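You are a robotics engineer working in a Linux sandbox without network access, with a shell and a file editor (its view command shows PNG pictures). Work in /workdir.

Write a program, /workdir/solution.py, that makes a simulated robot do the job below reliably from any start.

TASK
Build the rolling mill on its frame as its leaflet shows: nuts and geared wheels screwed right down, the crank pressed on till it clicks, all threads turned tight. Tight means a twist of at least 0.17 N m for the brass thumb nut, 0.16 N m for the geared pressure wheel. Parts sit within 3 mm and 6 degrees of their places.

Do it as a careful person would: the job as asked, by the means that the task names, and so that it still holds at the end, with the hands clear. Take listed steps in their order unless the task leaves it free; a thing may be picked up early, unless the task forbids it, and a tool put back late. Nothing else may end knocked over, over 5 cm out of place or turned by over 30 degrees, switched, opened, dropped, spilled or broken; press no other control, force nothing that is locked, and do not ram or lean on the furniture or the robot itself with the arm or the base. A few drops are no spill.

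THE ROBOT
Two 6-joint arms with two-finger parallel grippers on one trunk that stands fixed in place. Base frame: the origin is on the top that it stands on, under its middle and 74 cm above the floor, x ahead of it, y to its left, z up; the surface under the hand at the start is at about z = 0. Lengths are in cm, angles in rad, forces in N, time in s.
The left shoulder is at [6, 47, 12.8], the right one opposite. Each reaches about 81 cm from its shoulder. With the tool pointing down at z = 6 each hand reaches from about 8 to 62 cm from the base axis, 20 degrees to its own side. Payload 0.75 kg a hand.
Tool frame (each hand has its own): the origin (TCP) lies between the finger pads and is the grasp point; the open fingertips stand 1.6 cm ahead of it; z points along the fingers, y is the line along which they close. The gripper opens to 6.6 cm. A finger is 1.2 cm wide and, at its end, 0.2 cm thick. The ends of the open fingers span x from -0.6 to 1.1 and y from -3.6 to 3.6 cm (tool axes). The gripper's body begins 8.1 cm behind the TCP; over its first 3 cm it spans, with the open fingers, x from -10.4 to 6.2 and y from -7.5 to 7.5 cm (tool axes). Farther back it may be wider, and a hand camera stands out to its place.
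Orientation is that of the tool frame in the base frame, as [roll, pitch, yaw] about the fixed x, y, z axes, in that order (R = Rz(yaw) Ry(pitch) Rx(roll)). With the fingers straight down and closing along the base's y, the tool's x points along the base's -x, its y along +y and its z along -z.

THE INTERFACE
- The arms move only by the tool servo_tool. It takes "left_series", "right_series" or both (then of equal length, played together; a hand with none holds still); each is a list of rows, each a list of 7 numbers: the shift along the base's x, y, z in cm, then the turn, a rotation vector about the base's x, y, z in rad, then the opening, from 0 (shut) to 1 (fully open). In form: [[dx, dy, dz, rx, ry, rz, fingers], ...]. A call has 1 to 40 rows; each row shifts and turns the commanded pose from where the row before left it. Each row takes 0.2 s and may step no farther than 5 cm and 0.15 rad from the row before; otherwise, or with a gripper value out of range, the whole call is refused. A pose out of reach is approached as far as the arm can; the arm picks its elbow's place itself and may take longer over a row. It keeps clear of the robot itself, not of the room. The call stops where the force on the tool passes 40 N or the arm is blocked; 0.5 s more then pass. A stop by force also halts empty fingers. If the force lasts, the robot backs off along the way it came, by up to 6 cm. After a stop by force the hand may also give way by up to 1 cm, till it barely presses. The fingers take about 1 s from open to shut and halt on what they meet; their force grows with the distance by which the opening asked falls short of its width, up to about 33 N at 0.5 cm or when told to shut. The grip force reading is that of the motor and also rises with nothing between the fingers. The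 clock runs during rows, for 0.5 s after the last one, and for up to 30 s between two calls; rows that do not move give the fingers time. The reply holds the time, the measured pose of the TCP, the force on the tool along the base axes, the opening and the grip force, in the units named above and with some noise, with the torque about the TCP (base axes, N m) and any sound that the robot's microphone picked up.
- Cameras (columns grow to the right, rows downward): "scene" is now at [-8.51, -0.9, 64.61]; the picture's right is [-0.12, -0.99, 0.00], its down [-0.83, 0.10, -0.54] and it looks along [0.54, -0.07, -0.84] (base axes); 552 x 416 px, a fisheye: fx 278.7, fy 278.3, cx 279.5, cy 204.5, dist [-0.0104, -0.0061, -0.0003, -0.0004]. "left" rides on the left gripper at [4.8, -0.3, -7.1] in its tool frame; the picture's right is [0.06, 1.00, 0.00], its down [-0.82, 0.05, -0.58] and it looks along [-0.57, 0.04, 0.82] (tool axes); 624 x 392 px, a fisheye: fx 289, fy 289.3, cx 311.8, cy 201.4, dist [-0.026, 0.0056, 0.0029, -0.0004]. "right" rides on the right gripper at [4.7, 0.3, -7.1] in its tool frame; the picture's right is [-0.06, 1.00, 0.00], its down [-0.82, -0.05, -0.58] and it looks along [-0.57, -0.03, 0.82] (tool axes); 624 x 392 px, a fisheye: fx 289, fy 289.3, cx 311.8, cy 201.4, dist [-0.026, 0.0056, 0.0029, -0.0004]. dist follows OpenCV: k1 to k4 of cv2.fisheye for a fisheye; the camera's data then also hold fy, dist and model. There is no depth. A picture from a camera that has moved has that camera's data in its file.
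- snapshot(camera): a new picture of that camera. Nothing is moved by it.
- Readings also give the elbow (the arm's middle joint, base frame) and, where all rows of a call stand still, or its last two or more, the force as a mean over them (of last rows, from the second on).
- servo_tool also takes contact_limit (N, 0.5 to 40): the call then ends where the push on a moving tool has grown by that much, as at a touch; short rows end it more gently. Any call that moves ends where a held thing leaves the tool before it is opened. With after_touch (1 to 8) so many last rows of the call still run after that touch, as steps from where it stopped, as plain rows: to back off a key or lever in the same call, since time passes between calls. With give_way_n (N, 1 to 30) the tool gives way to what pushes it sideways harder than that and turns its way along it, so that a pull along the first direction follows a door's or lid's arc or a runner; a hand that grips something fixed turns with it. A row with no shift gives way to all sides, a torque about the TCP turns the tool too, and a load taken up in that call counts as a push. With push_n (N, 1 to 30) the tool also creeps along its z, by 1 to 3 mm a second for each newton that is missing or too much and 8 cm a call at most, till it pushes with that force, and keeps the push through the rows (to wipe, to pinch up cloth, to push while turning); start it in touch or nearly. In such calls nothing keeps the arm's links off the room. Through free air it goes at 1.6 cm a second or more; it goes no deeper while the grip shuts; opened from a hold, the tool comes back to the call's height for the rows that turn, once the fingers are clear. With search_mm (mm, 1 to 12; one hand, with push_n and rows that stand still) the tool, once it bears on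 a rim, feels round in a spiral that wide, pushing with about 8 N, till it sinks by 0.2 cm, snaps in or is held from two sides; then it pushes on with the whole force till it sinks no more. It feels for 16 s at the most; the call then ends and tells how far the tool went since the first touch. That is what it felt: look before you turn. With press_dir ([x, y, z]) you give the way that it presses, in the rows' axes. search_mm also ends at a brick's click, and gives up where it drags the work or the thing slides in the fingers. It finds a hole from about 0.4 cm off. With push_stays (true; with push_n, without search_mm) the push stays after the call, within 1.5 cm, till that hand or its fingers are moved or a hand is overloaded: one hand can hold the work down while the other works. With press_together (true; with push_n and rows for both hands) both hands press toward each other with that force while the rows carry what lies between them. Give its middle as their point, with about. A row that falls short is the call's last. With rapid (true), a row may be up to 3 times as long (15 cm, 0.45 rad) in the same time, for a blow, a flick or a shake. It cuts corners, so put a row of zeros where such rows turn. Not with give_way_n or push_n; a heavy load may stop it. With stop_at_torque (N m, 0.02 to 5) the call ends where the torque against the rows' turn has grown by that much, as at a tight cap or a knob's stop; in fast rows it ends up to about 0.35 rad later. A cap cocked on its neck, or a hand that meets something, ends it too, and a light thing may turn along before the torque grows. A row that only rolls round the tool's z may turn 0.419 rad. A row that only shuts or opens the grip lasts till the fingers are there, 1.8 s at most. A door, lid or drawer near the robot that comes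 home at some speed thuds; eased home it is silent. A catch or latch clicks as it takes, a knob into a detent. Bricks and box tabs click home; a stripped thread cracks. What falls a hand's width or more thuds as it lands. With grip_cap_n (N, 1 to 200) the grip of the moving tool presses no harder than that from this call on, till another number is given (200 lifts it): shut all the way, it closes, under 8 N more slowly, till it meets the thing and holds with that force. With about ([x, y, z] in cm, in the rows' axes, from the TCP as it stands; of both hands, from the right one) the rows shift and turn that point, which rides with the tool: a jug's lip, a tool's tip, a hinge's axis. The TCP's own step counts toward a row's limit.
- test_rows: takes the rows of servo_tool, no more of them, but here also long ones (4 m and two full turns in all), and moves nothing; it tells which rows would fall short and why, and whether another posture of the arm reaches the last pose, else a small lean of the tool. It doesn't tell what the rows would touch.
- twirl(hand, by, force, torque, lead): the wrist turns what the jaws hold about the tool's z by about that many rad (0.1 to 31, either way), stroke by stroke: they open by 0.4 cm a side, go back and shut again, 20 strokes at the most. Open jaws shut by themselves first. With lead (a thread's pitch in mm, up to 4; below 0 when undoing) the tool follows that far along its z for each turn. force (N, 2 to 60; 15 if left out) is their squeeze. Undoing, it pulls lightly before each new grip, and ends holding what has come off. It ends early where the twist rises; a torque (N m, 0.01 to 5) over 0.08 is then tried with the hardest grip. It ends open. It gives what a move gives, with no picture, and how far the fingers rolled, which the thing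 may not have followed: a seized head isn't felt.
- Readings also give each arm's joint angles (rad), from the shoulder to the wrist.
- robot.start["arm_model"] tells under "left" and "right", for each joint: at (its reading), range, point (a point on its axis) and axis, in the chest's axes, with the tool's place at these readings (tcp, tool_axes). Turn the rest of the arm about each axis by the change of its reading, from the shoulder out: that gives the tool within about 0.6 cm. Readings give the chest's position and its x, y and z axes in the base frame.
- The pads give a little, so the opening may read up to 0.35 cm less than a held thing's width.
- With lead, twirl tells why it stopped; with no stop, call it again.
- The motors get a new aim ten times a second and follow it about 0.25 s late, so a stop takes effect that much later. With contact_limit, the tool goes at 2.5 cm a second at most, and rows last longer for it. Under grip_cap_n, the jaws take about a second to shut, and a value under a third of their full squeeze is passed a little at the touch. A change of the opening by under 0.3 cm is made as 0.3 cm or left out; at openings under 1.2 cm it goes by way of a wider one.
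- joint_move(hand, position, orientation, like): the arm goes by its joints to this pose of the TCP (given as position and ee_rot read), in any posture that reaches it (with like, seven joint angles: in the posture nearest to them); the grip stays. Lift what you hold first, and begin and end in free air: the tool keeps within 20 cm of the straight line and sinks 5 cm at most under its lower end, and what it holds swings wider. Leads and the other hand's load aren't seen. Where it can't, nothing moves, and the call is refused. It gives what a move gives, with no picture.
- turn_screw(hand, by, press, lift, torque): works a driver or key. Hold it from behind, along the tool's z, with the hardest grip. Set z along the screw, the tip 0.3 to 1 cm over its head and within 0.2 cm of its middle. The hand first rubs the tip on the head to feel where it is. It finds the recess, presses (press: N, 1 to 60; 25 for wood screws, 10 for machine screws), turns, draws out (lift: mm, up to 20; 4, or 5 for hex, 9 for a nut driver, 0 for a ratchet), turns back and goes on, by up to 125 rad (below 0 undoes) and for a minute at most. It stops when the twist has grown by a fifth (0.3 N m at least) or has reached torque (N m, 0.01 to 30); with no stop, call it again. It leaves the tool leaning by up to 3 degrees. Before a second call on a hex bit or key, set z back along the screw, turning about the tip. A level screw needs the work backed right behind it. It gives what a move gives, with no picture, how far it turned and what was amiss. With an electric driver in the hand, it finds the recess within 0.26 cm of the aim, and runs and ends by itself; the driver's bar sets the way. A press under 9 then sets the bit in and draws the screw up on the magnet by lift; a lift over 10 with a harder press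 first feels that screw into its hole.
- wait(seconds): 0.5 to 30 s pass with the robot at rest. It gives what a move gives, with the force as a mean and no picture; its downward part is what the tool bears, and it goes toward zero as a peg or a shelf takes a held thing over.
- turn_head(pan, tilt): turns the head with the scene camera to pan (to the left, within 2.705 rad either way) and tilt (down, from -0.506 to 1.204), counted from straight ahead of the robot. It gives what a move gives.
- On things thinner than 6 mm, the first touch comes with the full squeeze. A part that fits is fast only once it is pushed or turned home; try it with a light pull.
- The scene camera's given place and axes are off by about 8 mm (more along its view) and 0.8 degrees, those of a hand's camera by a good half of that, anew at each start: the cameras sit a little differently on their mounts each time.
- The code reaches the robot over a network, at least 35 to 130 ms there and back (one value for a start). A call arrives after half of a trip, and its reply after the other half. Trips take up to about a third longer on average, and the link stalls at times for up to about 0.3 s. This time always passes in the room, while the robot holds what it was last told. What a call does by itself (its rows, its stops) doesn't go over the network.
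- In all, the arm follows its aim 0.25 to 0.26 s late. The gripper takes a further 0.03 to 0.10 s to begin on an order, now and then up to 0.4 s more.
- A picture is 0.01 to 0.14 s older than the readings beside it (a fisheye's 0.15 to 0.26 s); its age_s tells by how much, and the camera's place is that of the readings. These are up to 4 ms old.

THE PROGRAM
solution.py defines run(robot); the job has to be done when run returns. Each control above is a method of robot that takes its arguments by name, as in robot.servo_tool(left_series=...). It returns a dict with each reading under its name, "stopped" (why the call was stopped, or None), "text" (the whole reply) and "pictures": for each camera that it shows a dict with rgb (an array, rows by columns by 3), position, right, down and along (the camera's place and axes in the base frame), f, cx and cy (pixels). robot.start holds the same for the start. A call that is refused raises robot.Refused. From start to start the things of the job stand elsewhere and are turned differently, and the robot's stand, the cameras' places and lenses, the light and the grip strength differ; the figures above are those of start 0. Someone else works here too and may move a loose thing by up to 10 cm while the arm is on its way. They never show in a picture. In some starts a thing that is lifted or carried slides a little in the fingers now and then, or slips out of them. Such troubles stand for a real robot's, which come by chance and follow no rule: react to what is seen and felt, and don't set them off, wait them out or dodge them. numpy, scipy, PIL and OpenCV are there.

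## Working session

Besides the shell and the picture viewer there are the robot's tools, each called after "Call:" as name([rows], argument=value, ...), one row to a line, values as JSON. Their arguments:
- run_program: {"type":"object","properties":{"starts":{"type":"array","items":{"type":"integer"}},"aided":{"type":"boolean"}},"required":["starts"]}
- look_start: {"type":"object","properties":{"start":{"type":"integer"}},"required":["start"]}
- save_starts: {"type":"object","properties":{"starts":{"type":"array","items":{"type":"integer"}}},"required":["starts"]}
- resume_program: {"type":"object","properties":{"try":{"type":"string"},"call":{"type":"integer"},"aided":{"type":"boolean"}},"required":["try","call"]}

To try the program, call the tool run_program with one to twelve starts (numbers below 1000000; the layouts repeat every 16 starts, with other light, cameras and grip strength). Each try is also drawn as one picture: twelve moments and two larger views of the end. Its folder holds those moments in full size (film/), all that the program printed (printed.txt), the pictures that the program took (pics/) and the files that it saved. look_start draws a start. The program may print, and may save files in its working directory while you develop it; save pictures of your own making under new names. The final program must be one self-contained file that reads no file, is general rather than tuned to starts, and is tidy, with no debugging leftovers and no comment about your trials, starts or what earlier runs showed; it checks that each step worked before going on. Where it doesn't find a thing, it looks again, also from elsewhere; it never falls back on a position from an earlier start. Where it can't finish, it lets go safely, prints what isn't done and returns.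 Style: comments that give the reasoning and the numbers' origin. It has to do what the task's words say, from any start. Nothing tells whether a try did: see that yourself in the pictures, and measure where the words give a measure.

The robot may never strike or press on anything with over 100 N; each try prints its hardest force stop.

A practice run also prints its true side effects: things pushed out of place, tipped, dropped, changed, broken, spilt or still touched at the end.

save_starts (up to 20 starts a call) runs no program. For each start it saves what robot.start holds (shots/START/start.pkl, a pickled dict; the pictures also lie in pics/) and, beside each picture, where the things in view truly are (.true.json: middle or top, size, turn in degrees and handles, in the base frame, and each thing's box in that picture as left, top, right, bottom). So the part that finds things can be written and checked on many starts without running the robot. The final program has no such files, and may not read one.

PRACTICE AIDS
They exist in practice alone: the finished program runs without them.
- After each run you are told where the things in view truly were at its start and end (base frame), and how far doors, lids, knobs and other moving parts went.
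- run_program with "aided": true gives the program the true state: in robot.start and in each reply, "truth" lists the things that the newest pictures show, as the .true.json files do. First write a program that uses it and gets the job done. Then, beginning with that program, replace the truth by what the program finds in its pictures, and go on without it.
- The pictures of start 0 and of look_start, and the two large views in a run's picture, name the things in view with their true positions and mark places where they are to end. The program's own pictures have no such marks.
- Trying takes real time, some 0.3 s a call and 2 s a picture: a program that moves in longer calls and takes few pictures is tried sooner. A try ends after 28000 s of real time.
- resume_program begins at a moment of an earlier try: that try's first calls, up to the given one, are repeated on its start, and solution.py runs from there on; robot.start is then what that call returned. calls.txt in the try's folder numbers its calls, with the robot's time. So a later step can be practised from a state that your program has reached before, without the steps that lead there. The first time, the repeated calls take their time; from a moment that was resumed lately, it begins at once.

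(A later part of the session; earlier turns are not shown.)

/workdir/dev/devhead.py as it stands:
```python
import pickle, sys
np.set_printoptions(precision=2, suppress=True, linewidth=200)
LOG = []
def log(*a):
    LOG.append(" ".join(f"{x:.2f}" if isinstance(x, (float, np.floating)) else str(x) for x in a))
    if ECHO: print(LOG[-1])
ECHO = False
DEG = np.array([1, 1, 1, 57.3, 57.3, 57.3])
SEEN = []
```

```bash
cd /workdir/dev; cat src/a_geom.py src/b_shape.py
```

```text
import copy
import functools
import itertools
import math
import time

import cv2
import numpy as np
from scipy.sparse.csgraph import dijkstra
from scipy.spatial.transform import Rotation

# ------------------------------------------------------------------------------------------------
# Geometry.  Lengths are in cm, poses are 4 x 4 matrices, and angles written out are in degrees.
# ------------------------------------------------------------------------------------------------
EX, EY, EZ = np.eye(3)


def vec(*a):
    return np.array(a, float)


def norm(v):
    return float(np.linalg.norm(v))


def unit(v):
    return np.asarray(v, float) / max(norm(v), 1e-12)


def wrap(deg, period=360.0):
    return (deg + period / 2) % period - period / 2


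def exp_rot(w):
    return cv2.Rodrigues(np.asarray(w, float))[0]


def log_rot(R):
    return Rotation.from_matrix(R[:3, :3]).as_rotvec()


def pose(p=(0, 0, 0), R=None):
    T = np.eye(4)
    T[:3, 3] = p
    if R is not None:
        T[:3, :3] = R[:3, :3]
    return T


def shift(x=0.0, y=0.0, z=0.0):
    return pose((x, y, z))


def turn(axis, deg):
    return pose(R=exp_rot(unit(axis) * math.radians(deg)))


def flat(x, y, yaw, z=0.0):
    """An upright pose."""
    return shift(x, y, z) @ turn(EZ, yaw)


def inv(T):
    return pose(-T[:3, :3].T @ T[:3, 3], T[:3, :3].T)


def apply(T, pts):
    return np.asarray(pts, float) @ T[:3, :3].T + T[:3, 3]


def yaw_of(T):
    return math.degrees(math.atan2(T[1, 0] - T[0, 1], T[0, 0] + T[1, 1]))


def tilt_of(T):
    return math.degrees(math.acos(np.clip(T[2, 2], -1, 1)))


def angle_between(A, B):
    return math.degrees(norm(log_rot(A[:3, :3] @ B[:3, :3].T)))


def twist(d):
    return pose(d[:3], exp_rot(d[3:]))


def untwist(T):
    return np.concatenate([T[:3, 3], log_rot(T)])


def adjoint(T):
    """Takes a small twist in the axes of T to the same twist in the axes that T is given in."""
    R = T[:3, :3]
    return np.block([[R, np.cross(T[:3, 3], R.T).T], [0 * R, R]])


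def doubt(*errors):
    """The covariance of a pose with these standard errors: three in cm, three in degrees."""
    return np.diag(np.concatenate([errors[:3], np.radians(errors[3:])]) ** 2)


def blend(A, B, s):
    R = exp_rot(s * log_rot(B[:3, :3] @ A[:3, :3].T)) @ A[:3, :3]
    return pose(A[:3, 3] + s * (B[:3, 3] - A[:3, 3]), R)


DOWN = pose(R=np.diag([-1.0, 1.0, -1.0]))   # fingers down, closing along y, camera on the -x side


class Camera:
    """A fisheye picture with its lens and its pose T (columns: right, down, along, position)."""

    def __init__(self, picture):
        self.rgb = np.ascontiguousarray(picture["rgb"])
        self.h, self.w = self.rgb.shape[:2]
        self.f = vec(picture["f"], picture.get("fy", picture["f"]))
        self.c = vec(picture["cx"], picture["cy"])
        self.k = np.array(picture["dist"], float)
        u, _, vt = np.linalg.svd(np.array([picture["right"], picture["down"], picture["along"]]).T)
        self.T = pose(picture["position"], u @ vt)

    def _bend(self, theta):
        t, k = theta * theta, self.k
        return 1 + t * (k[0] + t * (k[1] + t * (k[2] + t * k[3])))

    def to_pixels(self, pc):
        """Pixels of points given in the camera's axes."""
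        r = np.hypot(pc[..., 0], pc[..., 1]) + 1e-9
        theta = np.arctan2(r, pc[..., 2])
        return pc[..., :2] * (theta * self._bend(np.minimum(theta, 1.5)) / r)[..., None] * self.f + self.c

    def project(self, pts):
        return self.to_pixels((np.asarray(pts, float) - self.T[:3, 3]) @ self.T[:3, :3])

    def rays(self, uv):
        """Unit rays through pixels, in the camera's axes."""
        m = (np.asarray(uv, float) - self.c) / self.f
        d = np.hypot(m[..., 0], m[..., 1]) + 1e-9
        theta = d
        for _ in range(5):
            theta = d / self._bend(theta)
        return np.concatenate([m * (np.sin(theta) / d)[..., None], np.cos(theta)[..., None]], -1)

    def on_plane(self, uv, z=0.0):
        """Where the rays through pixels meet the level plane at height z."""
        d = self.rays(uv) @ self.T[:3, :3].T
        return self.T[:3, 3] + d * ((z - self.T[2, 3]) / np.minimum(d[..., 2], -1e-3))[..., None]


# ------------------------------------------------------------------------------------------------
# Arm kinematics.  The link lengths are those of robot.start["arm_model"] with all joints at zero.
# ------------------------------------------------------------------------------------------------
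SHOULDER = {"left": vec(6, 47, 12.8), "right": vec(6, -47, 12.8)}
ROLL_JOINTS = (0, 3, 5)                      # waist, forearm and hand; the other three bend
ROLL_SIGN = {"left": -1.0, "right": 1.0}     # the left arm's roll joints count the other way
UPPER_ARM, FOREARM, HAND = vec(5.955, 0, 30.0), 30.0, 19.98
JOINT_MIN = vec(-3.054, -1.815, 0.035, -3.054, -1.833, -3.054)
JOINT_MAX = vec(3.054, 1.222, 3.107, 3.054, 2.199, 3.054)


def link_poses(side, q):
    """The pose of each of the six joints, and last that of the tool, for one or many postures."""
    q, T, out = np.asarray(q, float), np.eye(4), []
    for j, step in enumerate((SHOULDER[side], 0 * EZ, UPPER_ARM, FOREARM * EZ, 0 * EZ, 0 * EZ)):
        a, b, angle = (0, 1, ROLL_SIGN[side] * q[..., j]) if j in ROLL_JOINTS else (2, 0, q[..., j])
        L = np.tile(pose(step), q.shape[:-1] + (1, 1))
        L[..., a, a] = L[..., b, b] = np.cos(angle)
        L[..., b, a], L[..., a, b] = np.sin(angle), -np.sin(angle)
        T = T @ L
        out.append(T)
    return out + [T @ shift(z=HAND)]


def forward(side, q):
    return link_poses(side, q)[-1]


def jacobian(side, q, about):
    """The shift (cm) and turn (rad) of the pose `about`, in its axes, for each rad of each joint."""
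    links = inv(about) @ np.array(link_poses(side, q)[:6])
    axes = np.array([ROLL_SIGN[side] * L[:3, 2] if j in ROLL_JOINTS else L[:3, 1] for j, L in enumerate(links)])
    return np.vstack([np.cross(links[:, :3, 3], axes).T, axes.T])


def inverse(side, T):
    """Joint angles for a tool pose, elbow up and wrist bent down; None if it is out of reach."""
    s = ROLL_SIGN[side]
    w = T[:3, 3] - HAND * T[:3, 2] - SHOULDER[side]
    upper, lean = math.hypot(UPPER_ARM[0], UPPER_ARM[2]), math.atan2(UPPER_ARM[0], UPPER_ARM[2])
    cos_bend = (w @ w - upper ** 2 - FOREARM ** 2) / (2 * upper * FOREARM)
    if abs(cos_bend) >= 1:
        return None
    bend, bearing = math.acos(cos_bend), math.atan2(w[1], w[0])
    q1 = (math.atan2(math.hypot(w[0], w[1]), w[2]) - lean
          - math.atan2(FOREARM * math.sin(bend), upper + FOREARM * cos_bend))
    q2 = bend + lean
    W = (exp_rot(EZ * bearing) @ exp_rot(EY * (q1 + q2))).T @ T[:3, :3]
    return vec(s * bearing, q1, q2, s * math.atan2(W[1, 2], W[0, 2]),
               math.acos(np.clip(W[2, 2], -1, 1)), s * math.atan2(W[2, 1], -W[2, 0]))



exec(open('/workdir/dev/devhead.py').read()); ECHO = True  # DEVHEAD
from a_geom import *  # DEV
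# ------------------------------------------------------------------------------------------------
# Shapes: every thing is a union of prisms, from which its visible edges and faces are worked out.
# ------------------------------------------------------------------------------------------------
class Prism:
    """A polygon (anticlockwise, with clockwise holes) drawn out from z0 to z1, placed at T."""

    def __init__(self, loops, z0, z1, paint, T=None):
        self.loops = [np.array(loop, float) for loop in loops]
        self.paint, self.T = paint, np.eye(4) if T is None else T
        self.back = inv(self.T)
        self.a = np.vstack(self.loops)
        self.b = np.vstack([np.roll(loop, -1, 0) for loop in self.loops])
        self.lo, self.hi = np.append(self.a.min(0), z0), np.append(self.a.max(0), z1)
        self.is_box = len(self.a) == 4 and np.allclose(np.prod(self.b - self.a, 1), 0)
        radii = np.hypot(*(self.loops[0] - self.loops[0].mean(0)).T)
        self.is_round = len(radii) > 4 and radii.min() > 0.85 * radii.max()

    def _covers(self, p):
        x, y, a, b = p[:, :1], p[:, 1:2], self.a, self.b
        run = (b[:, 0] - a[:, 0]) / (b[:, 1] - a[:, 1] + 1e-12)
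        return (((a[:, 1] > y) != (b[:, 1] > y)) & (x < a[:, 0] + (y - a[:, 1]) * run)).sum(1) % 2 == 1

    def holds(self, pts):
        p = apply(self.back, pts)
        inside = ((p > self.lo) & (p < self.hi)).all(1)
        if not self.is_box and inside.any():
            inside[inside] = self._covers(p[inside])
        return inside

    def hides(self, pts, eye):
        """Which of the lines from pts to the eye pass through the prism."""
        p = apply(self.back, pts)
        d = apply(self.back, eye) - p + 1e-9
        t_lo, t_hi = (self.lo - p) / d, (self.hi - p) / d
        t0 = np.maximum(np.minimum(t_lo, t_hi).max(1), 0)
        t1 = np.minimum(np.maximum(t_lo, t_hi).min(1), 1)
        hit = t0 < t1
        if not self.is_box and hit.any():
            s = p[hit, :2] + d[hit, :2] * t0[hit, None]
            r = d[hit, :2] * (t1 - t0)[hit, None]
            e, wx, wy = self.b - self.a, self.a[:, 0] - s[:, :1], self.a[:, 1] - s[:, 1:]
            det = r[:, :1] * e[:, 1] - r[:, 1:] * e[:, 0] + 1e-15
            u, v = (wx * e[:, 1] - wy * e[:, 0]) / det, (wx * r[:, 1:] - wy * r[:, :1]) / det
            hit[hit] = ((u >= 0) & (u <= 1) & (v >= 0) & (v <= 1)).any(1) | self._covers(s)
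        return hit

    def edges(self, gap):
        """Points along the edges, as rows of (point, tangent, one face's normal, the other's)."""
        rows, (z0, z1) = [], (self.lo[2], self.hi[2])
        for loop in self.loops:
            side = np.roll(loop, -1, 0) - loop
            length = np.hypot(*side.T)
            along = np.column_stack([side / length[:, None], 0 * length])
            out, ends = np.cross(along, EZ), np.cumsum(length)
            for s in spread(0, ends[-1], gap):
                i = int(np.searchsorted(ends, s))
                xy = loop[i] + along[i, :2] * (s - ends[i] + length[i])
                rows += [((*xy, z0), along[i], out[i], -EZ), ((*xy, z1), along[i], out[i], EZ)]
            for i, xy in enumerate(loop if len(loop) < 40 else []):     # a gear's teeth blur together
                rows += [((*xy, z), EZ, out[i - 1], out[i]) for z in spread(z0, z1, gap)]
        rows = np.array(rows) @ self.T[:3, :3].T
        rows[:, 0] += self.T[:3, 3]
        return rows

    def skin(self, gap):
        """Points over the faces, as rows of (point, normal)."""
        grid = np.array([(x, y) for x in spread(self.lo[0], self.hi[0], gap)
                         for y in spread(self.lo[1], self.hi[1], gap)])
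        rows = [((*xy, z), n) for xy in grid[self._covers(grid)]
                for z, n in ((self.lo[2], -EZ), (self.hi[2], EZ))]
        length = np.hypot(*(self.b - self.a).T)
        ends = np.cumsum(length)
        for s in spread(0, ends[-1], gap):
            i = int(np.searchsorted(ends, s))
            t = (self.b[i] - self.a[i]) / length[i]
            rows += [((*(self.b[i] - t * (ends[i] - s)), z), (t[1], -t[0], 0))
                     for z in spread(self.lo[2], self.hi[2], gap)]
        rows = np.array(rows) @ self.T[:3, :3].T
        rows[:, 0] += self.T[:3, 3]
        return rows


def spread(a, b, gap):
    n = max(1, round((b - a) / gap))
    return a + (np.arange(n) + 0.5) * (b - a) / n


def rect(x0, x1, y0, y1):
    (x0, x1), (y0, y1) = sorted((x0, x1)), sorted((y0, y1))
    return [(x0, y0), (x1, y0), (x1, y1), (x0, y1)]


def arc(r, x, y, a0, a1, n):
    return [(x + r * math.cos(a), y + r * math.sin(a)) for a in np.radians(np.linspace(a0, a1, n))]


def ring(r, x=0.0, y=0.0):
    return arc(r, x, y, 0, 360, 25 if r > 0.5 else 17)[:-1]


def hole(r, x=0.0, y=0.0):
    return ring(r, x, y)[::-1]


def box(x0, x1, y0, y1, z0, z1, paint):
    return Prism([rect(x0, x1, y0, y1)], z0, z1, paint)


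def rod(r, z0, z1, paint, x=0.0, y=0.0, T=None):
    return Prism([ring(r, x, y)], z0, z1, paint, T)


class Shape:
    """A union of prisms. Those in `vague` hide things and have a colour, but no edge to go by."""

    def __init__(self, prisms, vague=(), gap=0.12):
        self.prisms = [*prisms, *vague]
        p, t, n1, n2 = np.vstack([q.edges(gap) for q in prisms]).transpose(1, 0, 2)
        smooth = (n1 * n2).sum(1) > 0.85
        # Of the four quarters round an edge, one is filled at a ridge and three in a groove; two
        # make a flat seam and four lie inside, and neither of those shows.
        signs = np.array([(1, 1), (1, -1), (-1, 1), (-1, -1)])
        filled = np.array([self.holds(p + 0.011 * a * n1 + 0.012 * b * n2) for a, b in signs]).T
        keep = np.where(smooth, ~filled[:, 0], filled.sum(1) % 2 == 1)
        free = signs[np.argmin(filled, 1)]
        n1, n2 = n1 * free[:, :1], n2 * free[:, 1:]
        self.p, self.t, self.n1, self.n2, self.smooth = (a[keep] for a in (p, t, n1, n2, smooth))
        skins = [q.skin(3 * gap) for q in self.prisms]
        paint = np.concatenate([[q.paint] * len(s) for q, s in zip(self.prisms, skins)])
        p, n = np.vstack(skins).transpose(1, 0, 2)
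        keep = ~self.holds(p + 0.02 * n)
        self.skin, self.skin_normal, self.skin_paint = p[keep], n[keep], paint[keep]
        self.lo, self.hi = self.skin.min(0), self.skin.max(0)
        self.floor = min(self.lo[2], 0.0)       # the height of the bench when it stands there
        self.core = max(self.prisms, key=lambda q: np.prod(q.hi - q.lo))
        self.middle, self.radius = (self.lo + self.hi) / 2, norm(self.hi - self.lo) / 2

    def holds(self, pts):
        return np.any([q.holds(pts) for q in self.prisms], 0)

    def hides(self, pts, eye):
        d = pts - eye
        s = np.clip(d @ (self.middle - eye) / (d * d).sum(1), 0, 1)
        near = np.flatnonzero(np.linalg.norm(eye + s[:, None] * d - self.middle, axis=1) < self.radius)
        hidden = np.zeros(len(pts), bool)
        for q in self.prisms:
            if len(near):
                hit = q.hides(pts[near], eye)
                hidden[near[hit]] = True
                near = near[~hit]
        return hidden

    def seen_edges(self, eye):
        """Points and tangents of the edges seen from the eye, and which of them are outline."""
        to_eye = eye - self.p
        f1, f2 = (to_eye * self.n1).sum(1) > 0, (to_eye * self.n2).sum(1) > 0
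        i = np.flatnonzero(np.where(self.smooth, f1 != f2, f1 | f2))
        i = i[~self.hides(self.p[i] + 0.015 * (self.n1[i] + self.n2[i]), eye)]
        return self.p[i], self.t[i], (f1 != f2)[i]

    def seen_skin(self, eye):
        """Points and paints of the faces seen from the eye."""
        to_eye = eye - self.skin
        i = np.flatnonzero((to_eye * self.skin_normal).sum(1) > 0.2 * np.linalg.norm(to_eye, axis=1))
        i = i[~self.hides(self.skin[i] + 0.03 * self.skin_normal[i], eye)]
        return self.skin[i], self.skin_paint[i]


def hidden_by(others, pts, eye):
    """Which points are hidden by any of the (shape, pose) pairs."""
    hidden = np.zeros(len(pts), bool)
    for shape, X in others:
        back = inv(X)
        hidden |= shape.hides(apply(back, pts), apply(back, eye))
    return hidden


class Room:
    """What a hand must keep clear of: the bench, and the boxes or cylinders round some prisms."""

    FAR = 3.0       # gaps wider than this are not told apart

    def __init__(self, placed):
        prisms = [(q, X @ q.T @ pose((q.lo + q.hi) / 2)) for group, X in placed for q in group]
        self.T = np.array([T for _, T in prisms])
        self.half = np.array([(q.hi - q.lo) / 2 for q, _ in prisms])
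        self.is_round = np.array([q.is_round for q, _ in prisms])
        extent = np.einsum("mij,mj->mi", np.abs(self.T[:, :3, :3]), self.half) + self.FAR
        self.lo, self.hi = self.T[:, :3, 3] - extent, self.T[:, :3, 3] + extent

    def gaps(self, pts, radii=0.0):
        """How far balls of those radii round the points are from everything."""
        p, r = pts.reshape(-1, 3), np.broadcast_to(radii, pts.shape[:-1]).ravel()
        gap, lo, hi = np.minimum(p[:, 2] - r, self.FAR), p - r[:, None], p + r[:, None]
        near = np.flatnonzero(((hi.max(0) > self.lo) & (lo.min(0) < self.hi)).all(1))
        i, m = np.nonzero((lo[:, 2:] < self.hi[near, 2]) & (lo[:, 1:2] < self.hi[near, 1])
                          & (hi[:, 1:2] > self.lo[near, 1]) & (lo[:, :1] < self.hi[near, 0])
                          & (hi[:, :1] > self.lo[near, 0]))
        m = near[m]
        local = np.abs(np.einsum("nji,nj->ni", self.T[m, :3, :3], p[i] - self.T[m, :3, 3]))
        local[:, 0] = np.where(self.is_round[m], np.hypot(local[:, 0], local[:, 1]), local[:, 0])
        local[:, 1] *= ~self.is_round[m]
        out = local - self.half[m]
        np.minimum.at(gap, i, np.linalg.norm(np.maximum(out, 0), axis=1) + np.minimum(out.max(1), 0) - r[i])
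        return gap.reshape(pts.shape[:-1])
```

```bash
cd /workdir/dev; cat src/c_models.py
```

```text
from b_shape import *  # DEV
# ------------------------------------------------------------------------------------------------
# The kit, measured from close pictures to about 0.3 mm.  The mill's axes: origin on the bench
# midway between the four pillars, x from the feed guide's side to the back, y toward the gears.
# Each part is drawn as it sits in the mill, but for the crank, which is drawn lying flat.
# ------------------------------------------------------------------------------------------------
ALONG_Y = turn(EX, 90)      # for a prism whose outline is in x and z; its length runs along -y
SIGNS = (1, -1)
PLATE_TOP, SEAT, PILLAR_TOP, STUD_TOP, POST_TOP, PIN_TOP = 1.17, 6.17, 14.8, 17.0, 4.82, 2.15
HOUSING_Y, STUD_X, POST_X, PIN_X, PIN_Y = 4.1, 2.7, -5.6, 1.5, 8.9


def frame_shape():
    parts = [box(-8.42, 5.4, -9.42, 10.72, 0, PLATE_TOP, "blue"),
             box(-2.81, 2.81, -3.3, 3.3, PLATE_TOP, 5.0, "blue"),
             box(POST_X - 0.6, POST_X + 0.6, -0.6, 0.6, PLATE_TOP, POST_TOP, "steel")]
    for s in SIGNS:
        parts += [box(-1.55, 1.55, s * 3.3, s * 4.89, PLATE_TOP, SEAT, "blue"),
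                  rod(0.26, PLATE_TOP, PIN_TOP - 0.05, "steel", s * PIN_X, PIN_Y)]
        for u in SIGNS:     # long studs stand on one diagonal, short dowels on the other
            parts += [box(u * 1.55, u * 3.69, s * 3.3, s * 4.89, PLATE_TOP, PILLAR_TOP, "blue"),
                      rod(0.29, PILLAR_TOP, 16.94 if u != s else 15.34, "steel", u * STUD_X, s * HOUSING_Y),
                      rod(0.64, PLATE_TOP, 1.62, "steel", -1.4 + u * 5.6, 0.6 + s * 8.6)]
    return Shape(parts, gap=0.2)


def block_shape(paint, height, groove_below, groove_above):
    """A bearing block: a body with half-round grooves and four flanges that straddle the pillars."""
    outline = ([(-1.5, 0)] + (arc(0.85, 0, -0.03, 178, 2, 11) if groove_below else [])
               + [(1.5, 0), (1.5, height)]
               + (arc(0.85, 0, height + 0.03, -2, -178, 11) if groove_above else []) + [(-1.5, height)])
    flanges = [box(u * 1.5, u * 1.985, s * 0.875, s * 1.155, 0, height, paint) for u in SIGNS for s in SIGNS]
    return Shape([Prism([outline], -1.155, 1.155, paint, ALONG_Y)] + flanges)


def roll_shape(gear_paint, with_stub):
    """A barrel with four wire grooves, its two journals, its gear and perhaps the crank's stub."""
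    def piece(r, y0, y1, paint="steel"):
        return rod(r, -y1, -y0, paint, T=ALONG_Y)
    lands = [piece(1.74, *span) for span in ((-0.48, 2.78), (-1.1, -0.73), (-1.62, -1.3), (-2.15, -1.79), (-2.78, -2.27))]
    return Shape(lands + [piece(0.8, 2.78, 5.6), piece(0.8, -5.4, -2.78), piece(1.9, 5.6, 6.79, gear_paint)]
                 + [piece(0.58, -7.35, -5.4)] * with_stub, vague=[piece(1.68, -2.3, -0.4)])


def wheel_shape():
    tooth = ((2.53, -0.24, 0), (2.83, -0.11, 0), (2.83, 0.11, 0), (2.53, 0.24, 0))
    rim = np.vstack([apply(turn(EZ, 360 * k / 22), tooth)[:, :2] for k in range(22)])
    return Shape([rod(0.48, 0, 4.47, "steel"), rod(0.88, 5.86, 6.0, "black"), Prism([rim], 4.47, 5.86, "steel")])


def guard_shape():
    foot = Prism([rect(-2.59, 2.59, -0.12, 2.3)] + [hole(0.34, s * PIN_X, 1.2) for s in SIGNS], 0, 0.47, "yellow")
    return Shape([foot, box(-2.59, 2.59, -0.4, -0.12, 0, 13.12, "yellow"),
                  box(-2.59, 2.59, -2.22, -0.12, 13.12, 13.39, "yellow")]
                 + [box(s * 2.31, s * 2.59, -2.22, -0.4, 0, 13.12, "yellow") for s in SIGNS], gap=0.15)


def guide_shape():
    return Shape([box(-1.6, 1.6, -2, 2, 0, 0.48, "steel"), box(-1.09, 1.09, -1.18, 1.18, 0.48, 8.62, "steel"),
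                  box(-1.36, 3.48, -2.39, 2.39, 8.62, 8.96, "steel")]
                 + [box(-1.36, 2.79, s * 2.13, s * 2.39, 8.96, 9.54, "steel") for s in SIGNS], gap=0.15)


def bridge_shape():
    ends = [Prism([rect(-3.79, 3.79, s * 2.9, s * 5.3), hole(0.5, 0, s * HOUSING_Y)]
                  + [hole(0.33, u * STUD_X, s * HOUSING_Y) for u in SIGNS], 0.02, 1.17, "blue") for s in SIGNS]
    return Shape(ends + [box(-1.8, 1.8, -2.9, 2.9, 0.02, 1.17, "blue"), rod(0.38, 1.17, 4.7, "steel")])


def tee_shape():
    return Shape([rod(0.83, 0, 2.77, "brass"), rod(0.69, 4.18, 7.35, "brass"),
                  rod(0.52, -3.19, 3.19, "black", 0, 6.6, turn(EZ, 90) @ ALONG_Y)],
                 vague=[rod(1.42, 2.77, 4.18, "brass")])


def crank_shape():
    return Shape([Prism([ring(1.18), hole(0.62)], 0, 2.0, "black"), box(0.88, 6.5, -0.79, 0.79, 0.12, 0.67, "black"),
                  rod(0.85, 0.67, 5.6, "red", 5.68, 0)])


def cradle_shape():
    """The rolls' wooden rest; their barrels lie at x = -3.3 and 3.3."""
    parts = [box(-6, 6, -4.75, 4.75, 0, 0.55, "wood")]
    for s in SIGNS:
        parts.append(box(-5.3, 5.3, s * 3.6, s * 4.75, 0.55, 2, "wood"))
        parts += [box(c + u * 0.9, c + u * 1.62, s * 3.6, s * 4.75, 2, 2.9, "wood") for c in (3.3, -3.3) for u in SIGNS]
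    return Shape(parts, gap=0.25)


SHAPES = {
    "frame": frame_shape(),
    "saddle": block_shape("bronze", 2.28, False, True),
    "spacer": block_shape("white", 3.64, True, True),
    "shoe": block_shape("black", 2.27, True, False),
    "drive roll": roll_shape("brass", True),
    "top roll": roll_shape("black", False),
    "guard": guard_shape(),
    "guide": guide_shape(),
    "bridge": bridge_shape(),
    "nut": Shape([Prism([ring(1.135), hole(0.3)], 0.3, 1.4, "brass")]),
    "wheel": wheel_shape(),
    "tee": tee_shape(),
    "crank": crank_shape(),
    "cradle": cradle_shape(),
    "holder": Shape([Prism([rect(-2.7, 2.7, -9.5, 9.5), hole(0.55, 0, 7), hole(0.55, 0, -7)], 0, 2.78, "wood")], gap=0.25),
}

IN_CRADLE = {"cradle": np.eye(4), "drive roll": shift(-3.3, 0, 2.74), "top roll": shift(3.3, 0, 2.74)}
SHAPES["rolls"] = Shape([Prism(q.loops, q.lo[2], q.hi[2], q.paint, X @ q.T)
                         for kind, X in IN_CRADLE.items() for q in SHAPES[kind].prisms], gap=0.25)
SHAPES["rolls"].core = next(q for q in SHAPES["rolls"].prisms if q.paint == "brass")
SHAPES["wheel"].core = next(q for q in SHAPES["wheel"].prisms if q.paint == "black")
TURN_PERIOD = {"saddle": 180, "spacer": 180, "shoe": 180, "bridge": 180, "tee": 180, "cradle": 180, "holder": 180,
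               "nut": 1, "wheel": 360 / 22}      # after what turn about its z a kind looks the same again

TIP, PAD_X, FULL_OPENING = 1.6, 0.33, 6.6     # the fingertips' middle lies at tool z = TIP, x = PAD_X


class Fingers:
    """Both fingers at a given opening, in the tool's axes: wedges, measured in the hand's picture."""

    def __init__(self, opening):
        self.half = opening / 2
        self.middle = vec(PAD_X, 0, TIP)

    def corner(self, s, back, outer, near):
        """A point on one of a finger's four long edges, `back` cm behind its tip."""
        return vec(0.825 + 0.197 * back if near else -0.163 - 0.362 * back,
                   s * (self.half + (0.177 + 0.446 * back if outer else 0.102 * back)), TIP - back)

    def seen_edges(self, eye):
        p, t = [], []
        for s in SIGNS:
            for a, b, n in (((0.1, 0, 0), (7, 0, 0), 50), ((0.1, 1, 1), (5, 1, 1), 50), ((0, 0, 0), (0, 0, 1), 12)):
                a, b = self.corner(s, *a), self.corner(s, *b)
                p += [a + k * (b - a) for k in spread(0, 1, 1 / n)]
                t += [unit(b - a)] * n
        return np.array(p), np.array(t), np.ones(len(p), bool)

    def hull(self):
        """Points over the fingers, with their knuckles and the carriages behind those."""
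        points = []
        for s, outer, back in itertools.product(SIGNS, (0, 1), (0, 0.6, 1.2, 1.9, 2.6, 3.4, 4.2, 5, 5.8, 6.6, 7.6, 8.6, 9.6)):
            a, b = (self.corner(s, min(back, 6.6), outer, near) for near in (0, 1))
            points += [(x, a[1], TIP - back) for x in np.linspace(a[0], 2.8 if back > 5 else b[0], 2 + outer)]
        return np.array(points)

    def hides(self, pts, eye, margin=0.06):
        hidden = np.zeros(len(pts), bool)
        for s in SIGNS:
            flanks = [(0, -s, -0.102, self.half), (0, s, 0.446, -self.half - 0.177), (-1, 0, 0.362, -0.163)]
            wedge = flanks + [(1, 0, 0.197, -0.825), (0, 0, 1, 0), (0, 0, -1, -12)]
            knuckle = flanks + [(1, 0, 0, -2.9), (0, 0, 1, 5.3), (0.7, 0, 0.7, 2.3), (0, 0, -1, -12)]
            for planes in (np.array(wedge), np.array(knuckle)):
                a = (pts - TIP * EZ) @ planes[:, :3].T + planes[:, 3] - margin
                b = (eye - TIP * EZ) @ planes[:, :3].T + planes[:, 3] - margin
                t = a / (a - b + 1e-12)
                enter = np.where(a > 0, np.where(b < 0, t, 2), 0).max(1)
                hidden |= enter < np.where((a <= 0) & (b > 0), t, 1).min(1)
        return hidden
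```

```bash
cd /workdir/dev; cat src/d_fit.py
```

```text
from c_models import *  # DEV
# ------------------------------------------------------------------------------------------------
# Seeing: a coarse search by outline and colour, then a fit of the shape's edges to the picture.
# ------------------------------------------------------------------------------------------------
# The range of each paint in log brightness, log red/green and log green/blue, all taken against the
# colour of the mill's mat in the same camera, which cancels exposure and colour cast (9: no limit).
PAINTS = {
    "black": ((-9, -0.7), (-0.15, 0.03), (-0.19, 0.05)),
    "blue": ((-9, 0.15), (-9, -0.17), (-9, -0.3)),
    "brass": ((-0.9, 9), (-0.04, 0.28), (0.18, 9)),
    "yellow": ((-1.0, 9), (0.03, 0.27), (0.5, 9)),
    "bronze": ((-1.0, 0.3), (0.16, 0.55), (0.17, 0.75)),
    "red": ((-1.2, 9), (0.45, 9), (-0.22, 0.2)),
    "steel": ((-0.8, 9), (-0.12, 0.02), (-0.19, -0.05)),
    "white": ((-0.45, 9), (-0.11, -0.02), (-0.17, -0.03)),
    "wood": ((-0.8, 9), (0.04, 0.2), (0.07, 0.3)),
}
PAINT_BLUR = (0.3, 0.045, 0.07)    # how fast the likeness fades outside those ranges
PAINT_INDEX = {name: i for i, name in enumerate(PAINTS)}
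DIRECTIONS = 8                     # edge directions told apart in the search


def bench_colour(rgb):
    """A first guess at the mat's colour: a little warmer than the picture's lighter pixels."""
    p = rgb[::4, ::4].reshape(-1, 3).astype(float)
    p = p[p.min(1) > 0.3 * np.percentile(p.min(1), 90)]
    lo, hi = np.percentile(p.sum(1), [40, 90])
    return p[(p.sum(1) >= lo) & (p.sum(1) <= hi)].mean(0) * (1.05, 1, 0.96)


def sample(image, uv):
    uv = np.asarray(uv, np.float32)
    return cv2.remap(image, uv[..., 0], uv[..., 1], cv2.INTER_LINEAR, borderMode=cv2.BORDER_REPLICATE)


class View(Camera):
    """A picture made ready for matching. `screens` are (shape, pose in the camera's axes) in the way."""

    def __init__(self, picture, white):
        super().__init__(picture)
        self.soft = cv2.GaussianBlur(self.rgb.astype(np.float32), (0, 0), 0.6)
        self.white, self.screens, self.maps = white, [], {}

    def placed(self, T):
        other = copy.copy(self)
        other.T = T
        return other

    def inside(self, uv):
        """Which pixels lie in the picture and in the lens's image circle."""
        return ((uv > 3).all(-1) & (uv < (self.w - 4, self.h - 4)).all(-1)
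                & (np.linalg.norm(uv - self.c, axis=-1) < 0.49 * self.w))

    def shows(self, pts, others=()):
        seen = self.inside(self.project(pts))
        screens = [(shape, self.T @ X) for shape, X in self.screens]
        if seen.any():
            seen[seen] = ~hidden_by([*screens, *others], pts[seen], self.T[:3, 3])
        return seen

    def open_pixels(self, others=(), within=100):
        """A quarter-size mask of the pixels that look past the fingers and `others` to the bench."""
        uv = np.dstack(np.meshgrid(np.arange(2, self.w + 2, 4), np.arange(2, self.h + 2, 4)))
        rays = self.rays(uv.reshape(-1, 2)) @ self.T[:3, :3].T
        far = np.minimum((self.T[2, 3] - 1.3) / np.maximum(-rays[:, 2], 1e-3), within)
        return self.shows(self.T[:3, 3] + rays * far[:, None], others).reshape(uv.shape[:2])

    def paint_maps(self):
        """For each paint, how like it each pixel is (0 to 255)."""
        if "paint" not in self.maps:
            c = np.log(self.soft / self.white.astype(np.float32) + np.float32(0.04))
            traits = (c.max(2), c[..., 0] - c[..., 1], c[..., 1] - c[..., 2])
            self.maps["paint"] = np.array([
                255 * np.exp(-0.5 * sum(((x - np.clip(x, *span)) / blur) ** 2
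                                        for x, span, blur in zip(traits, spans, PAINT_BLUR)))
                for spans in PAINTS.values()]).astype(np.uint8)
            for name in ("brass", "bronze", "steel", "white"):      # glare hides a bright paint's hue
                layer = self.maps["paint"][PAINT_INDEX[name]]
                layer[(self.soft[..., 0] > 245) & (traits[0] > 0.2) & (layer < 180)] = 180
        return self.maps["paint"]

    def edge_maps(self, slack):
        """For each direction, how clearly an edge of it passes within `slack` pixels (0 to 255)."""
        if slack not in self.maps:
            gx, gy = (cv2.Sobel(self.soft, cv2.CV_32F, a, 1 - a) / 8 for a in (1, 0))
            xx, xy, yy = (gx * gx).sum(2), (gx * gy).sum(2), (gy * gy).sum(2)
            power = xx + yy + 1e-6
            clear = power / (power + (2.5 + 0.03 * self.soft.mean(2)) ** 2)
            disc = cv2.getStructuringElement(cv2.MORPH_ELLIPSE, (2 * slack + 1, 2 * slack + 1))
            maps = []
            for a in np.arange(DIRECTIONS) * math.pi / DIRECTIONS:
                c, s = math.cos(a), math.sin(a)
                m = 255 * clear * ((xx * s * s - 2 * xy * c * s + yy * c * c) / power) ** 5
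                maps.append(cv2.GaussianBlur(cv2.dilate(m, disc), (0, 0), 0.3 + 0.5 * slack))
            self.maps[slack] = np.array(maps).astype(np.uint8)
        return self.maps[slack]

    def detail_maps(self):
        """Where each paint shows. The bench may pass for a pale one, but it has no edges."""
        if "detail" not in self.maps:
            edges = np.minimum(cv2.blur(np.sort(self.edge_maps(2), 0)[-4], (7, 7)) / np.float32(90) + 0.15, 1)
            self.maps["detail"] = np.array([cv2.blur(m, (7, 7)) * (1 if name in ("yellow", "blue") else edges)
                                            for name, m in zip(PAINTS, self.paint_maps())], np.uint8)
        return self.maps["detail"]

    def look_up(self, maps, layer, uv):
        return maps[layer, np.clip(uv[..., 1] + 0.5, 0, self.h - 1).astype(int),
                    np.clip(uv[..., 0] + 0.5, 0, self.w - 1).astype(int)] / np.float32(255)


def direction_index(d):
    return np.round(np.arctan2(d[..., 1], d[..., 0]) * (DIRECTIONS / math.pi)).astype(int) % DIRECTIONS


@functools.lru_cache(maxsize=None)
def template(kind, bearing, rise, close):
    """A fixed number of edge and face points of a kind, as seen from a direction (in 15 deg steps)."""
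    shape, a, b = SHAPES[kind], math.radians(15 * bearing), math.radians(15 * rise + 7.5)
    eye = shape.middle + (shape.radius + (12 if close else 35)) * vec(
        math.cos(a) * math.cos(b), math.sin(a) * math.cos(b), math.sin(b))
    p, t, outline = shape.seen_edges(eye)
    # Points are drawn by the length that their edge has in the picture; creases show less surely.
    share = np.cumsum(np.linalg.norm(np.cross(t, unit(eye - shape.middle)), axis=1) * np.where(outline, 1, 0.4))
    i = np.searchsorted(share, spread(0, share[-1], share[-1] / 64))
    skin, paint = shape.seen_skin(eye)
    j = spread(0, len(skin), len(skin) / 32).astype(int)
    return np.vstack([p[i], p[i] + 0.05 * t[i], skin[j]]).astype(np.float32), [PAINT_INDEX[n] for n in paint[j]]


def match(view, kind, poses, slack, mask):
    """For many poses of a kind: how well each matches the picture (0 to 1) and how much of it shows."""
    C = (inv(view.T) @ poses).astype(np.float32)
    eye = -np.einsum("mji,mj->mi", C[:, :3, :3], C[:, :3, 3]) - SHAPES[kind].middle
    far = np.linalg.norm(eye, axis=1)
    keys = np.column_stack([np.round(np.degrees(np.arctan2(eye[:, 1], eye[:, 0])) / 15) % 24,
                            np.degrees(np.arcsin(0.999 * eye[:, 2] / far)) // 15, far < 22]).astype(int)
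    _, first, which = np.unique(keys @ (1, 48, 24), return_index=True, return_inverse=True)
    points, paints = (np.array(a)[which] for a in zip(*(template(kind, *k) for k in keys[first].tolist())))
    uv = view.to_pixels(points @ C[:, :3, :3].transpose(0, 2, 1) + C[:, None, :3, 3])
    cell = np.clip(uv / 4, 0, (mask.shape[1] - 1, mask.shape[0] - 1)).astype(int)
    seen = mask[cell[..., 1], cell[..., 0]]
    edge = view.look_up(view.edge_maps(slack), direction_index(uv[:, 64:128] - uv[:, :64]), uv[:, :64])
    paint = view.look_up(view.paint_maps(), paints, uv[:, 128:])
    edge = (edge * seen[:, :64]).sum(1) / (seen[:, :64].sum(1) + 1)
    paint = (paint * seen[:, 128:]).sum(1) / (seen[:, 128:].sum(1) + 1)
    return edge * (0.15 + 0.85 * paint), seen.mean(1)


def edge_pixels(view, X, p, t):
    """Where edge points of a shape at X fall in the picture, and the edge's normal there."""
    uv = view.project(apply(X, p))
    along = view.project(apply(X, p + 0.01 * t)) - uv
    along /= np.linalg.norm(along, axis=1, keepdims=True) + 1e-12
    return uv, np.column_stack([-along[:, 1], along[:, 0]])


def steps_across(view, uv, normal, reach):
    """The three strongest colour steps on a line across each edge point: offsets (px), strengths."""
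    s = np.arange(-reach - 1.5, reach + 1.6, 0.5)
    line = uv[:, None] + s[None, :, None] * normal[:, None]
    along = np.column_stack([normal[:, 1], -normal[:, 0]])[:, None]
    left, middle, right = (sample(view.soft, line + k * along) for k in (-1.2, 0, 1.2))
    colour = (left + middle + right) / 3
    slope = np.linalg.norm(colour[:, 4:] + colour[:, 3:-1] - colour[:, 1:-3] - colour[:, :-4], axis=2) / 3
    askew = np.linalg.norm(left - right, axis=2)[:, 3:-3] / 2.4
    a, b, c = slope[:, :-2], slope[:, 1:-1], slope[:, 2:]
    offset = s[3:-3] + 0.25 * (a - c) / np.minimum(a - 2 * b + c, -1e-6)
    # A step counts by its size against the grain, which grows with brightness, and only where it
    # runs along the edge.
    grain = 2.0 + 0.025 * colour[:, 3:-3].mean(2)
    strength = np.where((b > a) & (b >= c), b * b / (b * b + grain ** 2 + 6 * askew ** 2), 0)
    best = np.argsort(-strength, axis=1)[:, :3]
    strength = np.take_along_axis(strength, best, 1)
    return np.where(strength > 0, np.take_along_axis(offset, best, 1), 99), strength


def visible_edges(view, shape, X, others):
    """The edge points that show in a view, thinned out to about one in 2.5 pixels."""
    p, t, outline = shape.seen_edges(apply(inv(X), view.T[:3, 3]))
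    uv, normal = edge_pixels(view, X, p, t)
    i = np.unique((uv // 2.5).astype(int) @ (8, 80000) + direction_index(normal), return_index=True)[1]
    i = i[view.shows(apply(X, p[i]), others)]
    return p[i], t[i], outline[i]


class Fit:
    """A shape's pose X, fitted to its edges in some views, starting from a guess.

    `cover` is the guess's covariance in the axes of `about`, and `reach` how many pixels it may be
    off. `edges` is the share of the outline that was found, and `cover` then that of the result.
    """

    def __init__(self, views, shape, X, cover, others=(), about=None, reach=6):
        self.shape, self.views, self.others = shape, views, others
        self.about = about = pose(apply(X, shape.middle)) if about is None else about
        prior = np.linalg.inv(cover)
        back, guess = inv(about), X
        for width in [w for w in (14, 9, 6, 4, 2.5, 1.6) if w <= reach * 0.7] + [1.0, 0.8]:
            seen = [(view, *visible_edges(view, shape, X, others)) for view in views]
            lines = [self._scan(view, X, p, t, outline, 2 * width + 1) for view, p, t, outline in seen if len(p) > 3]
            for _ in range(4):
                H, g, found, self.count = np.zeros((6, 6)), np.zeros(6), 0.0, 0.0
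                for view, p, trust, uv0, normal, offsets, strengths in lines:
                    pw = apply(X, p)
                    uv = view.project(pw + 1e-3 * np.vstack([0 * EX, about[:3, :3].T])[:, None])
                    G = ((uv[1:] - uv[0]) * normal).sum(2).T / 1e-3
                    J = np.hstack([G, np.cross(apply(back, pw), G)])
                    left = offsets - ((uv[0] - uv0) * normal).sum(1, keepdims=True)
                    w = strengths / (1 + (left / width) ** 2) ** 2
                    r, w = left[np.arange(len(p)), w.argmax(1)], w.max(1) * trust
                    found, self.count = found + w.sum(), self.count + trust.sum()
                    w = w / max(width, 1.2) ** 2    # neighbouring points err together
                    H, g = H + J.T @ (J * w[:, None]), g + J.T @ (w * r)
                step = np.linalg.solve(H + prior, g - prior @ untwist(back @ X @ inv(guess) @ about))
                X = about @ twist(1.2 * step) @ back @ X
        self.X, self.cover, self.edges = X, np.linalg.inv(H + prior), found / (self.count + 5)
        self.guess, self.information, self.moved = guess, H, untwist(back @ X @ inv(guess) @ about)

    def camera_alone(self, eye, floor):
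        """For a fit about the eye: where the picture alone puts it in the shape's axes, and the weight."""
        information = self.information + np.linalg.inv(doubt(5, 5, 5, 10, 10, 10))
        moved = np.linalg.solve(information, np.linalg.solve(self.cover, self.moved))
        return inv(self.guess) @ eye @ inv(twist(moved)), np.linalg.inv(2 * np.linalg.inv(information) + floor)

    @staticmethod
    def _scan(view, X, p, t, outline, reach):
        uv, normal = edge_pixels(view, X, p, t)
        return (view, p, np.where(outline, 1.0, 0.5), uv, normal, *steps_across(view, uv, normal, reach))

    def colour(self):
        """The share of the shape's visible faces that have its paint."""
        found, count = 0.0, 1.0
        for view in self.views:
            p, paint = self.shape.seen_skin(apply(inv(self.X), view.T[:3, 3]))
            p = apply(self.X, p)
            seen = view.shows(p, self.others)
            layers = np.array([PAINT_INDEX[name] for name in paint[seen]], int)
            found += view.look_up(view.paint_maps(), layers, view.project(p[seen])).sum()
            count += seen.sum()
        return found / count

    @property
    def quality(self):
        return self.edges * (0.15 + 0.85 * self.colour)


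SCATTER = np.random.default_rng(0).normal(size=(1500, 6))
SCATTER[0] = 0


def seek(view, kind, X, cover, about, mask, slack=3):
    """The best matching poses among many drawn round a guess, narrowed down in three rounds."""
    steps, root = np.zeros((1, 6)), np.linalg.cholesky(cover)
    for scale, count, reach in ((1.3, 1500, slack + 1), (0.35, 600, slack), (0.12, 300, 1)):
        steps = np.resize(steps, (count, 6)) + scale * SCATTER[:count]
        twists, poses = steps @ root.T, np.tile(np.eye(4), (count, 1, 1))
        poses[:, :3, 3], poses[:, :3, :3] = twists[:, :3], Rotation.from_rotvec(twists[:, 3:]).as_matrix()
        poses = about @ poses @ inv(about) @ X
        best = np.argsort(0.002 * (steps ** 2).sum(1) - match(view, kind, poses, reach, mask)[0])[:15]
        steps = steps[best]
    return poses[best]


def upright_poses(spots, yaws, rest):
    """Every spot (x, y) with every yaw, for a thing that rests on the bench in the pose `rest`."""
    poses = np.tile(np.array([turn(EZ, yaw) @ rest for yaw in yaws]), (len(spots), 1, 1))
    poses[:, :2, 3] += np.repeat(spots, len(yaws), 0)
    return poses


def grid(x0, x1, y0, y1, step):
    return np.array(np.meshgrid(spread(x0, x1, step), spread(y0, y1, step))).reshape(2, -1).T


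def best_apart(poses, scores, count, apart):
    """The best poses, no two of them nearer than `apart`."""
    scores, chosen = scores.copy(), []
    while len(chosen) < count and len(scores) and scores.max() > 0:
        i = int(scores.argmax())
        chosen.append((poses[i], float(scores[i])))
        scores[np.linalg.norm(poses[:, :3, 3] - poses[i, :3, 3], axis=1) < apart] = 0
    return chosen


def find_frame(view):
    """The frame in a picture of the whole bench: the one large blue thing. None if it isn't seen."""
    spots = grid(5, 65, -45, 45, 1.0)
    blue = cv2.blur(view.paint_maps()[PAINT_INDEX["blue"]], (25, 25))[None]
    spots = spots[view.look_up(blue, 0, view.project(np.column_stack([spots, np.full(len(spots), 3)]))) > 0.4]
    if not len(spots):
        return None
    poses = upright_poses(spots, range(0, 360, 6), np.eye(4))
    score, shown = match(view, "frame", poses, 2, view.open_pixels())
    fits = [Fit([view], SHAPES["frame"], X, doubt(2, 2, 1, 1, 1, 8)) for X, _ in best_apart(poses, score * shown, 3, 1.5)]
    fit = max(fits, key=lambda f: f.quality)
    return fit if fit.quality > 0.25 else None


def set_white(views):
    """Gives the views of one camera the mat's true colour, taken all round the frame."""
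    spots = np.insert(grid(-14, 16, -25, 25, 2), 2, 0, axis=1)
    seen = [(view, spots[view.shows(spots, [(SHAPES["frame"], np.eye(4))])]) for view in views]
    white = np.median(np.vstack([sample(view.soft, view.project(p)[None])[0] for view, p in seen if len(p)]), 0)
    for view in views:
        view.white, view.maps = white, {}
    return white


def nearest_views(views, point, count):
    """Of (view, mask) pairs, the nearest that show a point with some room round it."""
    chosen = []
    for view, mask in sorted(views, key=lambda pair: norm(pair[0].T[:3, 3] - point)):
        cell = np.clip(view.project(point + 1.5 * np.vstack([np.eye(3), -np.eye(3)])) / 4, 0, vec(*mask.shape[::-1]) - 1)
        if mask[cell[:, 1].astype(int), cell[:, 0].astype(int)].mean() > 0.6:
            chosen.append((view, mask))
    return chosen[:count]


def match_all(views, kind, poses, slack):
    scores, shown = np.array([match(view, kind, poses, slack, mask) for view, mask in views]).transpose(1, 0, 2)
    return (scores * shown ** 2).sum(0) / ((shown ** 2).sum(0) + 0.15)


def search(views, kind, rest, spots, tries):
    """Likely poses, best first, of a kind that lies as in `rest`, at any turn, on one of the spots.

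    `views` are (view, mask) pairs. Spots are picked where the kind's bulkiest piece shows in its
    paint from all sides, and the whole shape is then matched round each of them."""
    core = SHAPES[kind].core
    middle = apply(rest @ core.T, (core.lo + core.hi) / 2)
    rest, points = shift(*-middle[:2]) @ rest, np.insert(spots, 2, middle[2], axis=1)
    total, count = np.zeros(len(spots)), np.zeros(len(spots))
    for view, mask in views:
        uv = view.project(points)
        cell = np.clip(uv / 4, 0, vec(*mask.shape[::-1]) - 1).astype(int)
        weight = mask[cell[:, 1], cell[:, 0]] * (40 / np.linalg.norm(points - view.T[:3, 3], axis=1).clip(25)) ** 3
        total += weight * view.look_up(view.detail_maps(), PAINT_INDEX[core.paint], uv)
        count += weight
    period, found = TURN_PERIOD.get(kind, 360) if tilt_of(rest) < 1 else 360, []
    large = SHAPES[kind].radius > 5
    for X, _ in best_apart(upright_poses(spots, [0], np.eye(4)), total / (count + 0.3), tries, 3.0):
        near, (x, y), yaw = nearest_views(views, X[:3, 3] + middle[2] * EZ, 4), X[:2, 3], 0
        for span, step, yaws, slack in ((2.1 if large else 1.5, 0.6, np.arange(0, period, 12 if large else 15), 3), (0.5, 0.2, (-8, -4, 0, 4, 8), 1)):
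            if near:
                yaws = yaw + np.array(yaws if period > 1 else [0])
                local = grid(x - span, x + span, y - span, y + span, step)
                poses = upright_poses(local, yaws, rest)
                scores = match_all(near[:3 if slack > 1 else 4], kind, poses, slack)
                best = int(scores.argmax())
                (x, y), yaw = local[best // len(yaws)], yaws[best % len(yaws)]
        if near:
            found.append((float(scores[best]), poses[best], [view for view, _ in near]))
    found.sort(key=lambda f: -f[0])
    return [f for i, f in enumerate(found)
            if not any(norm(f[1][:3, 3] - g[1][:3, 3]) < 1 and angle_between(f[1], g[1]) < 20 for g in found[:i])]
```

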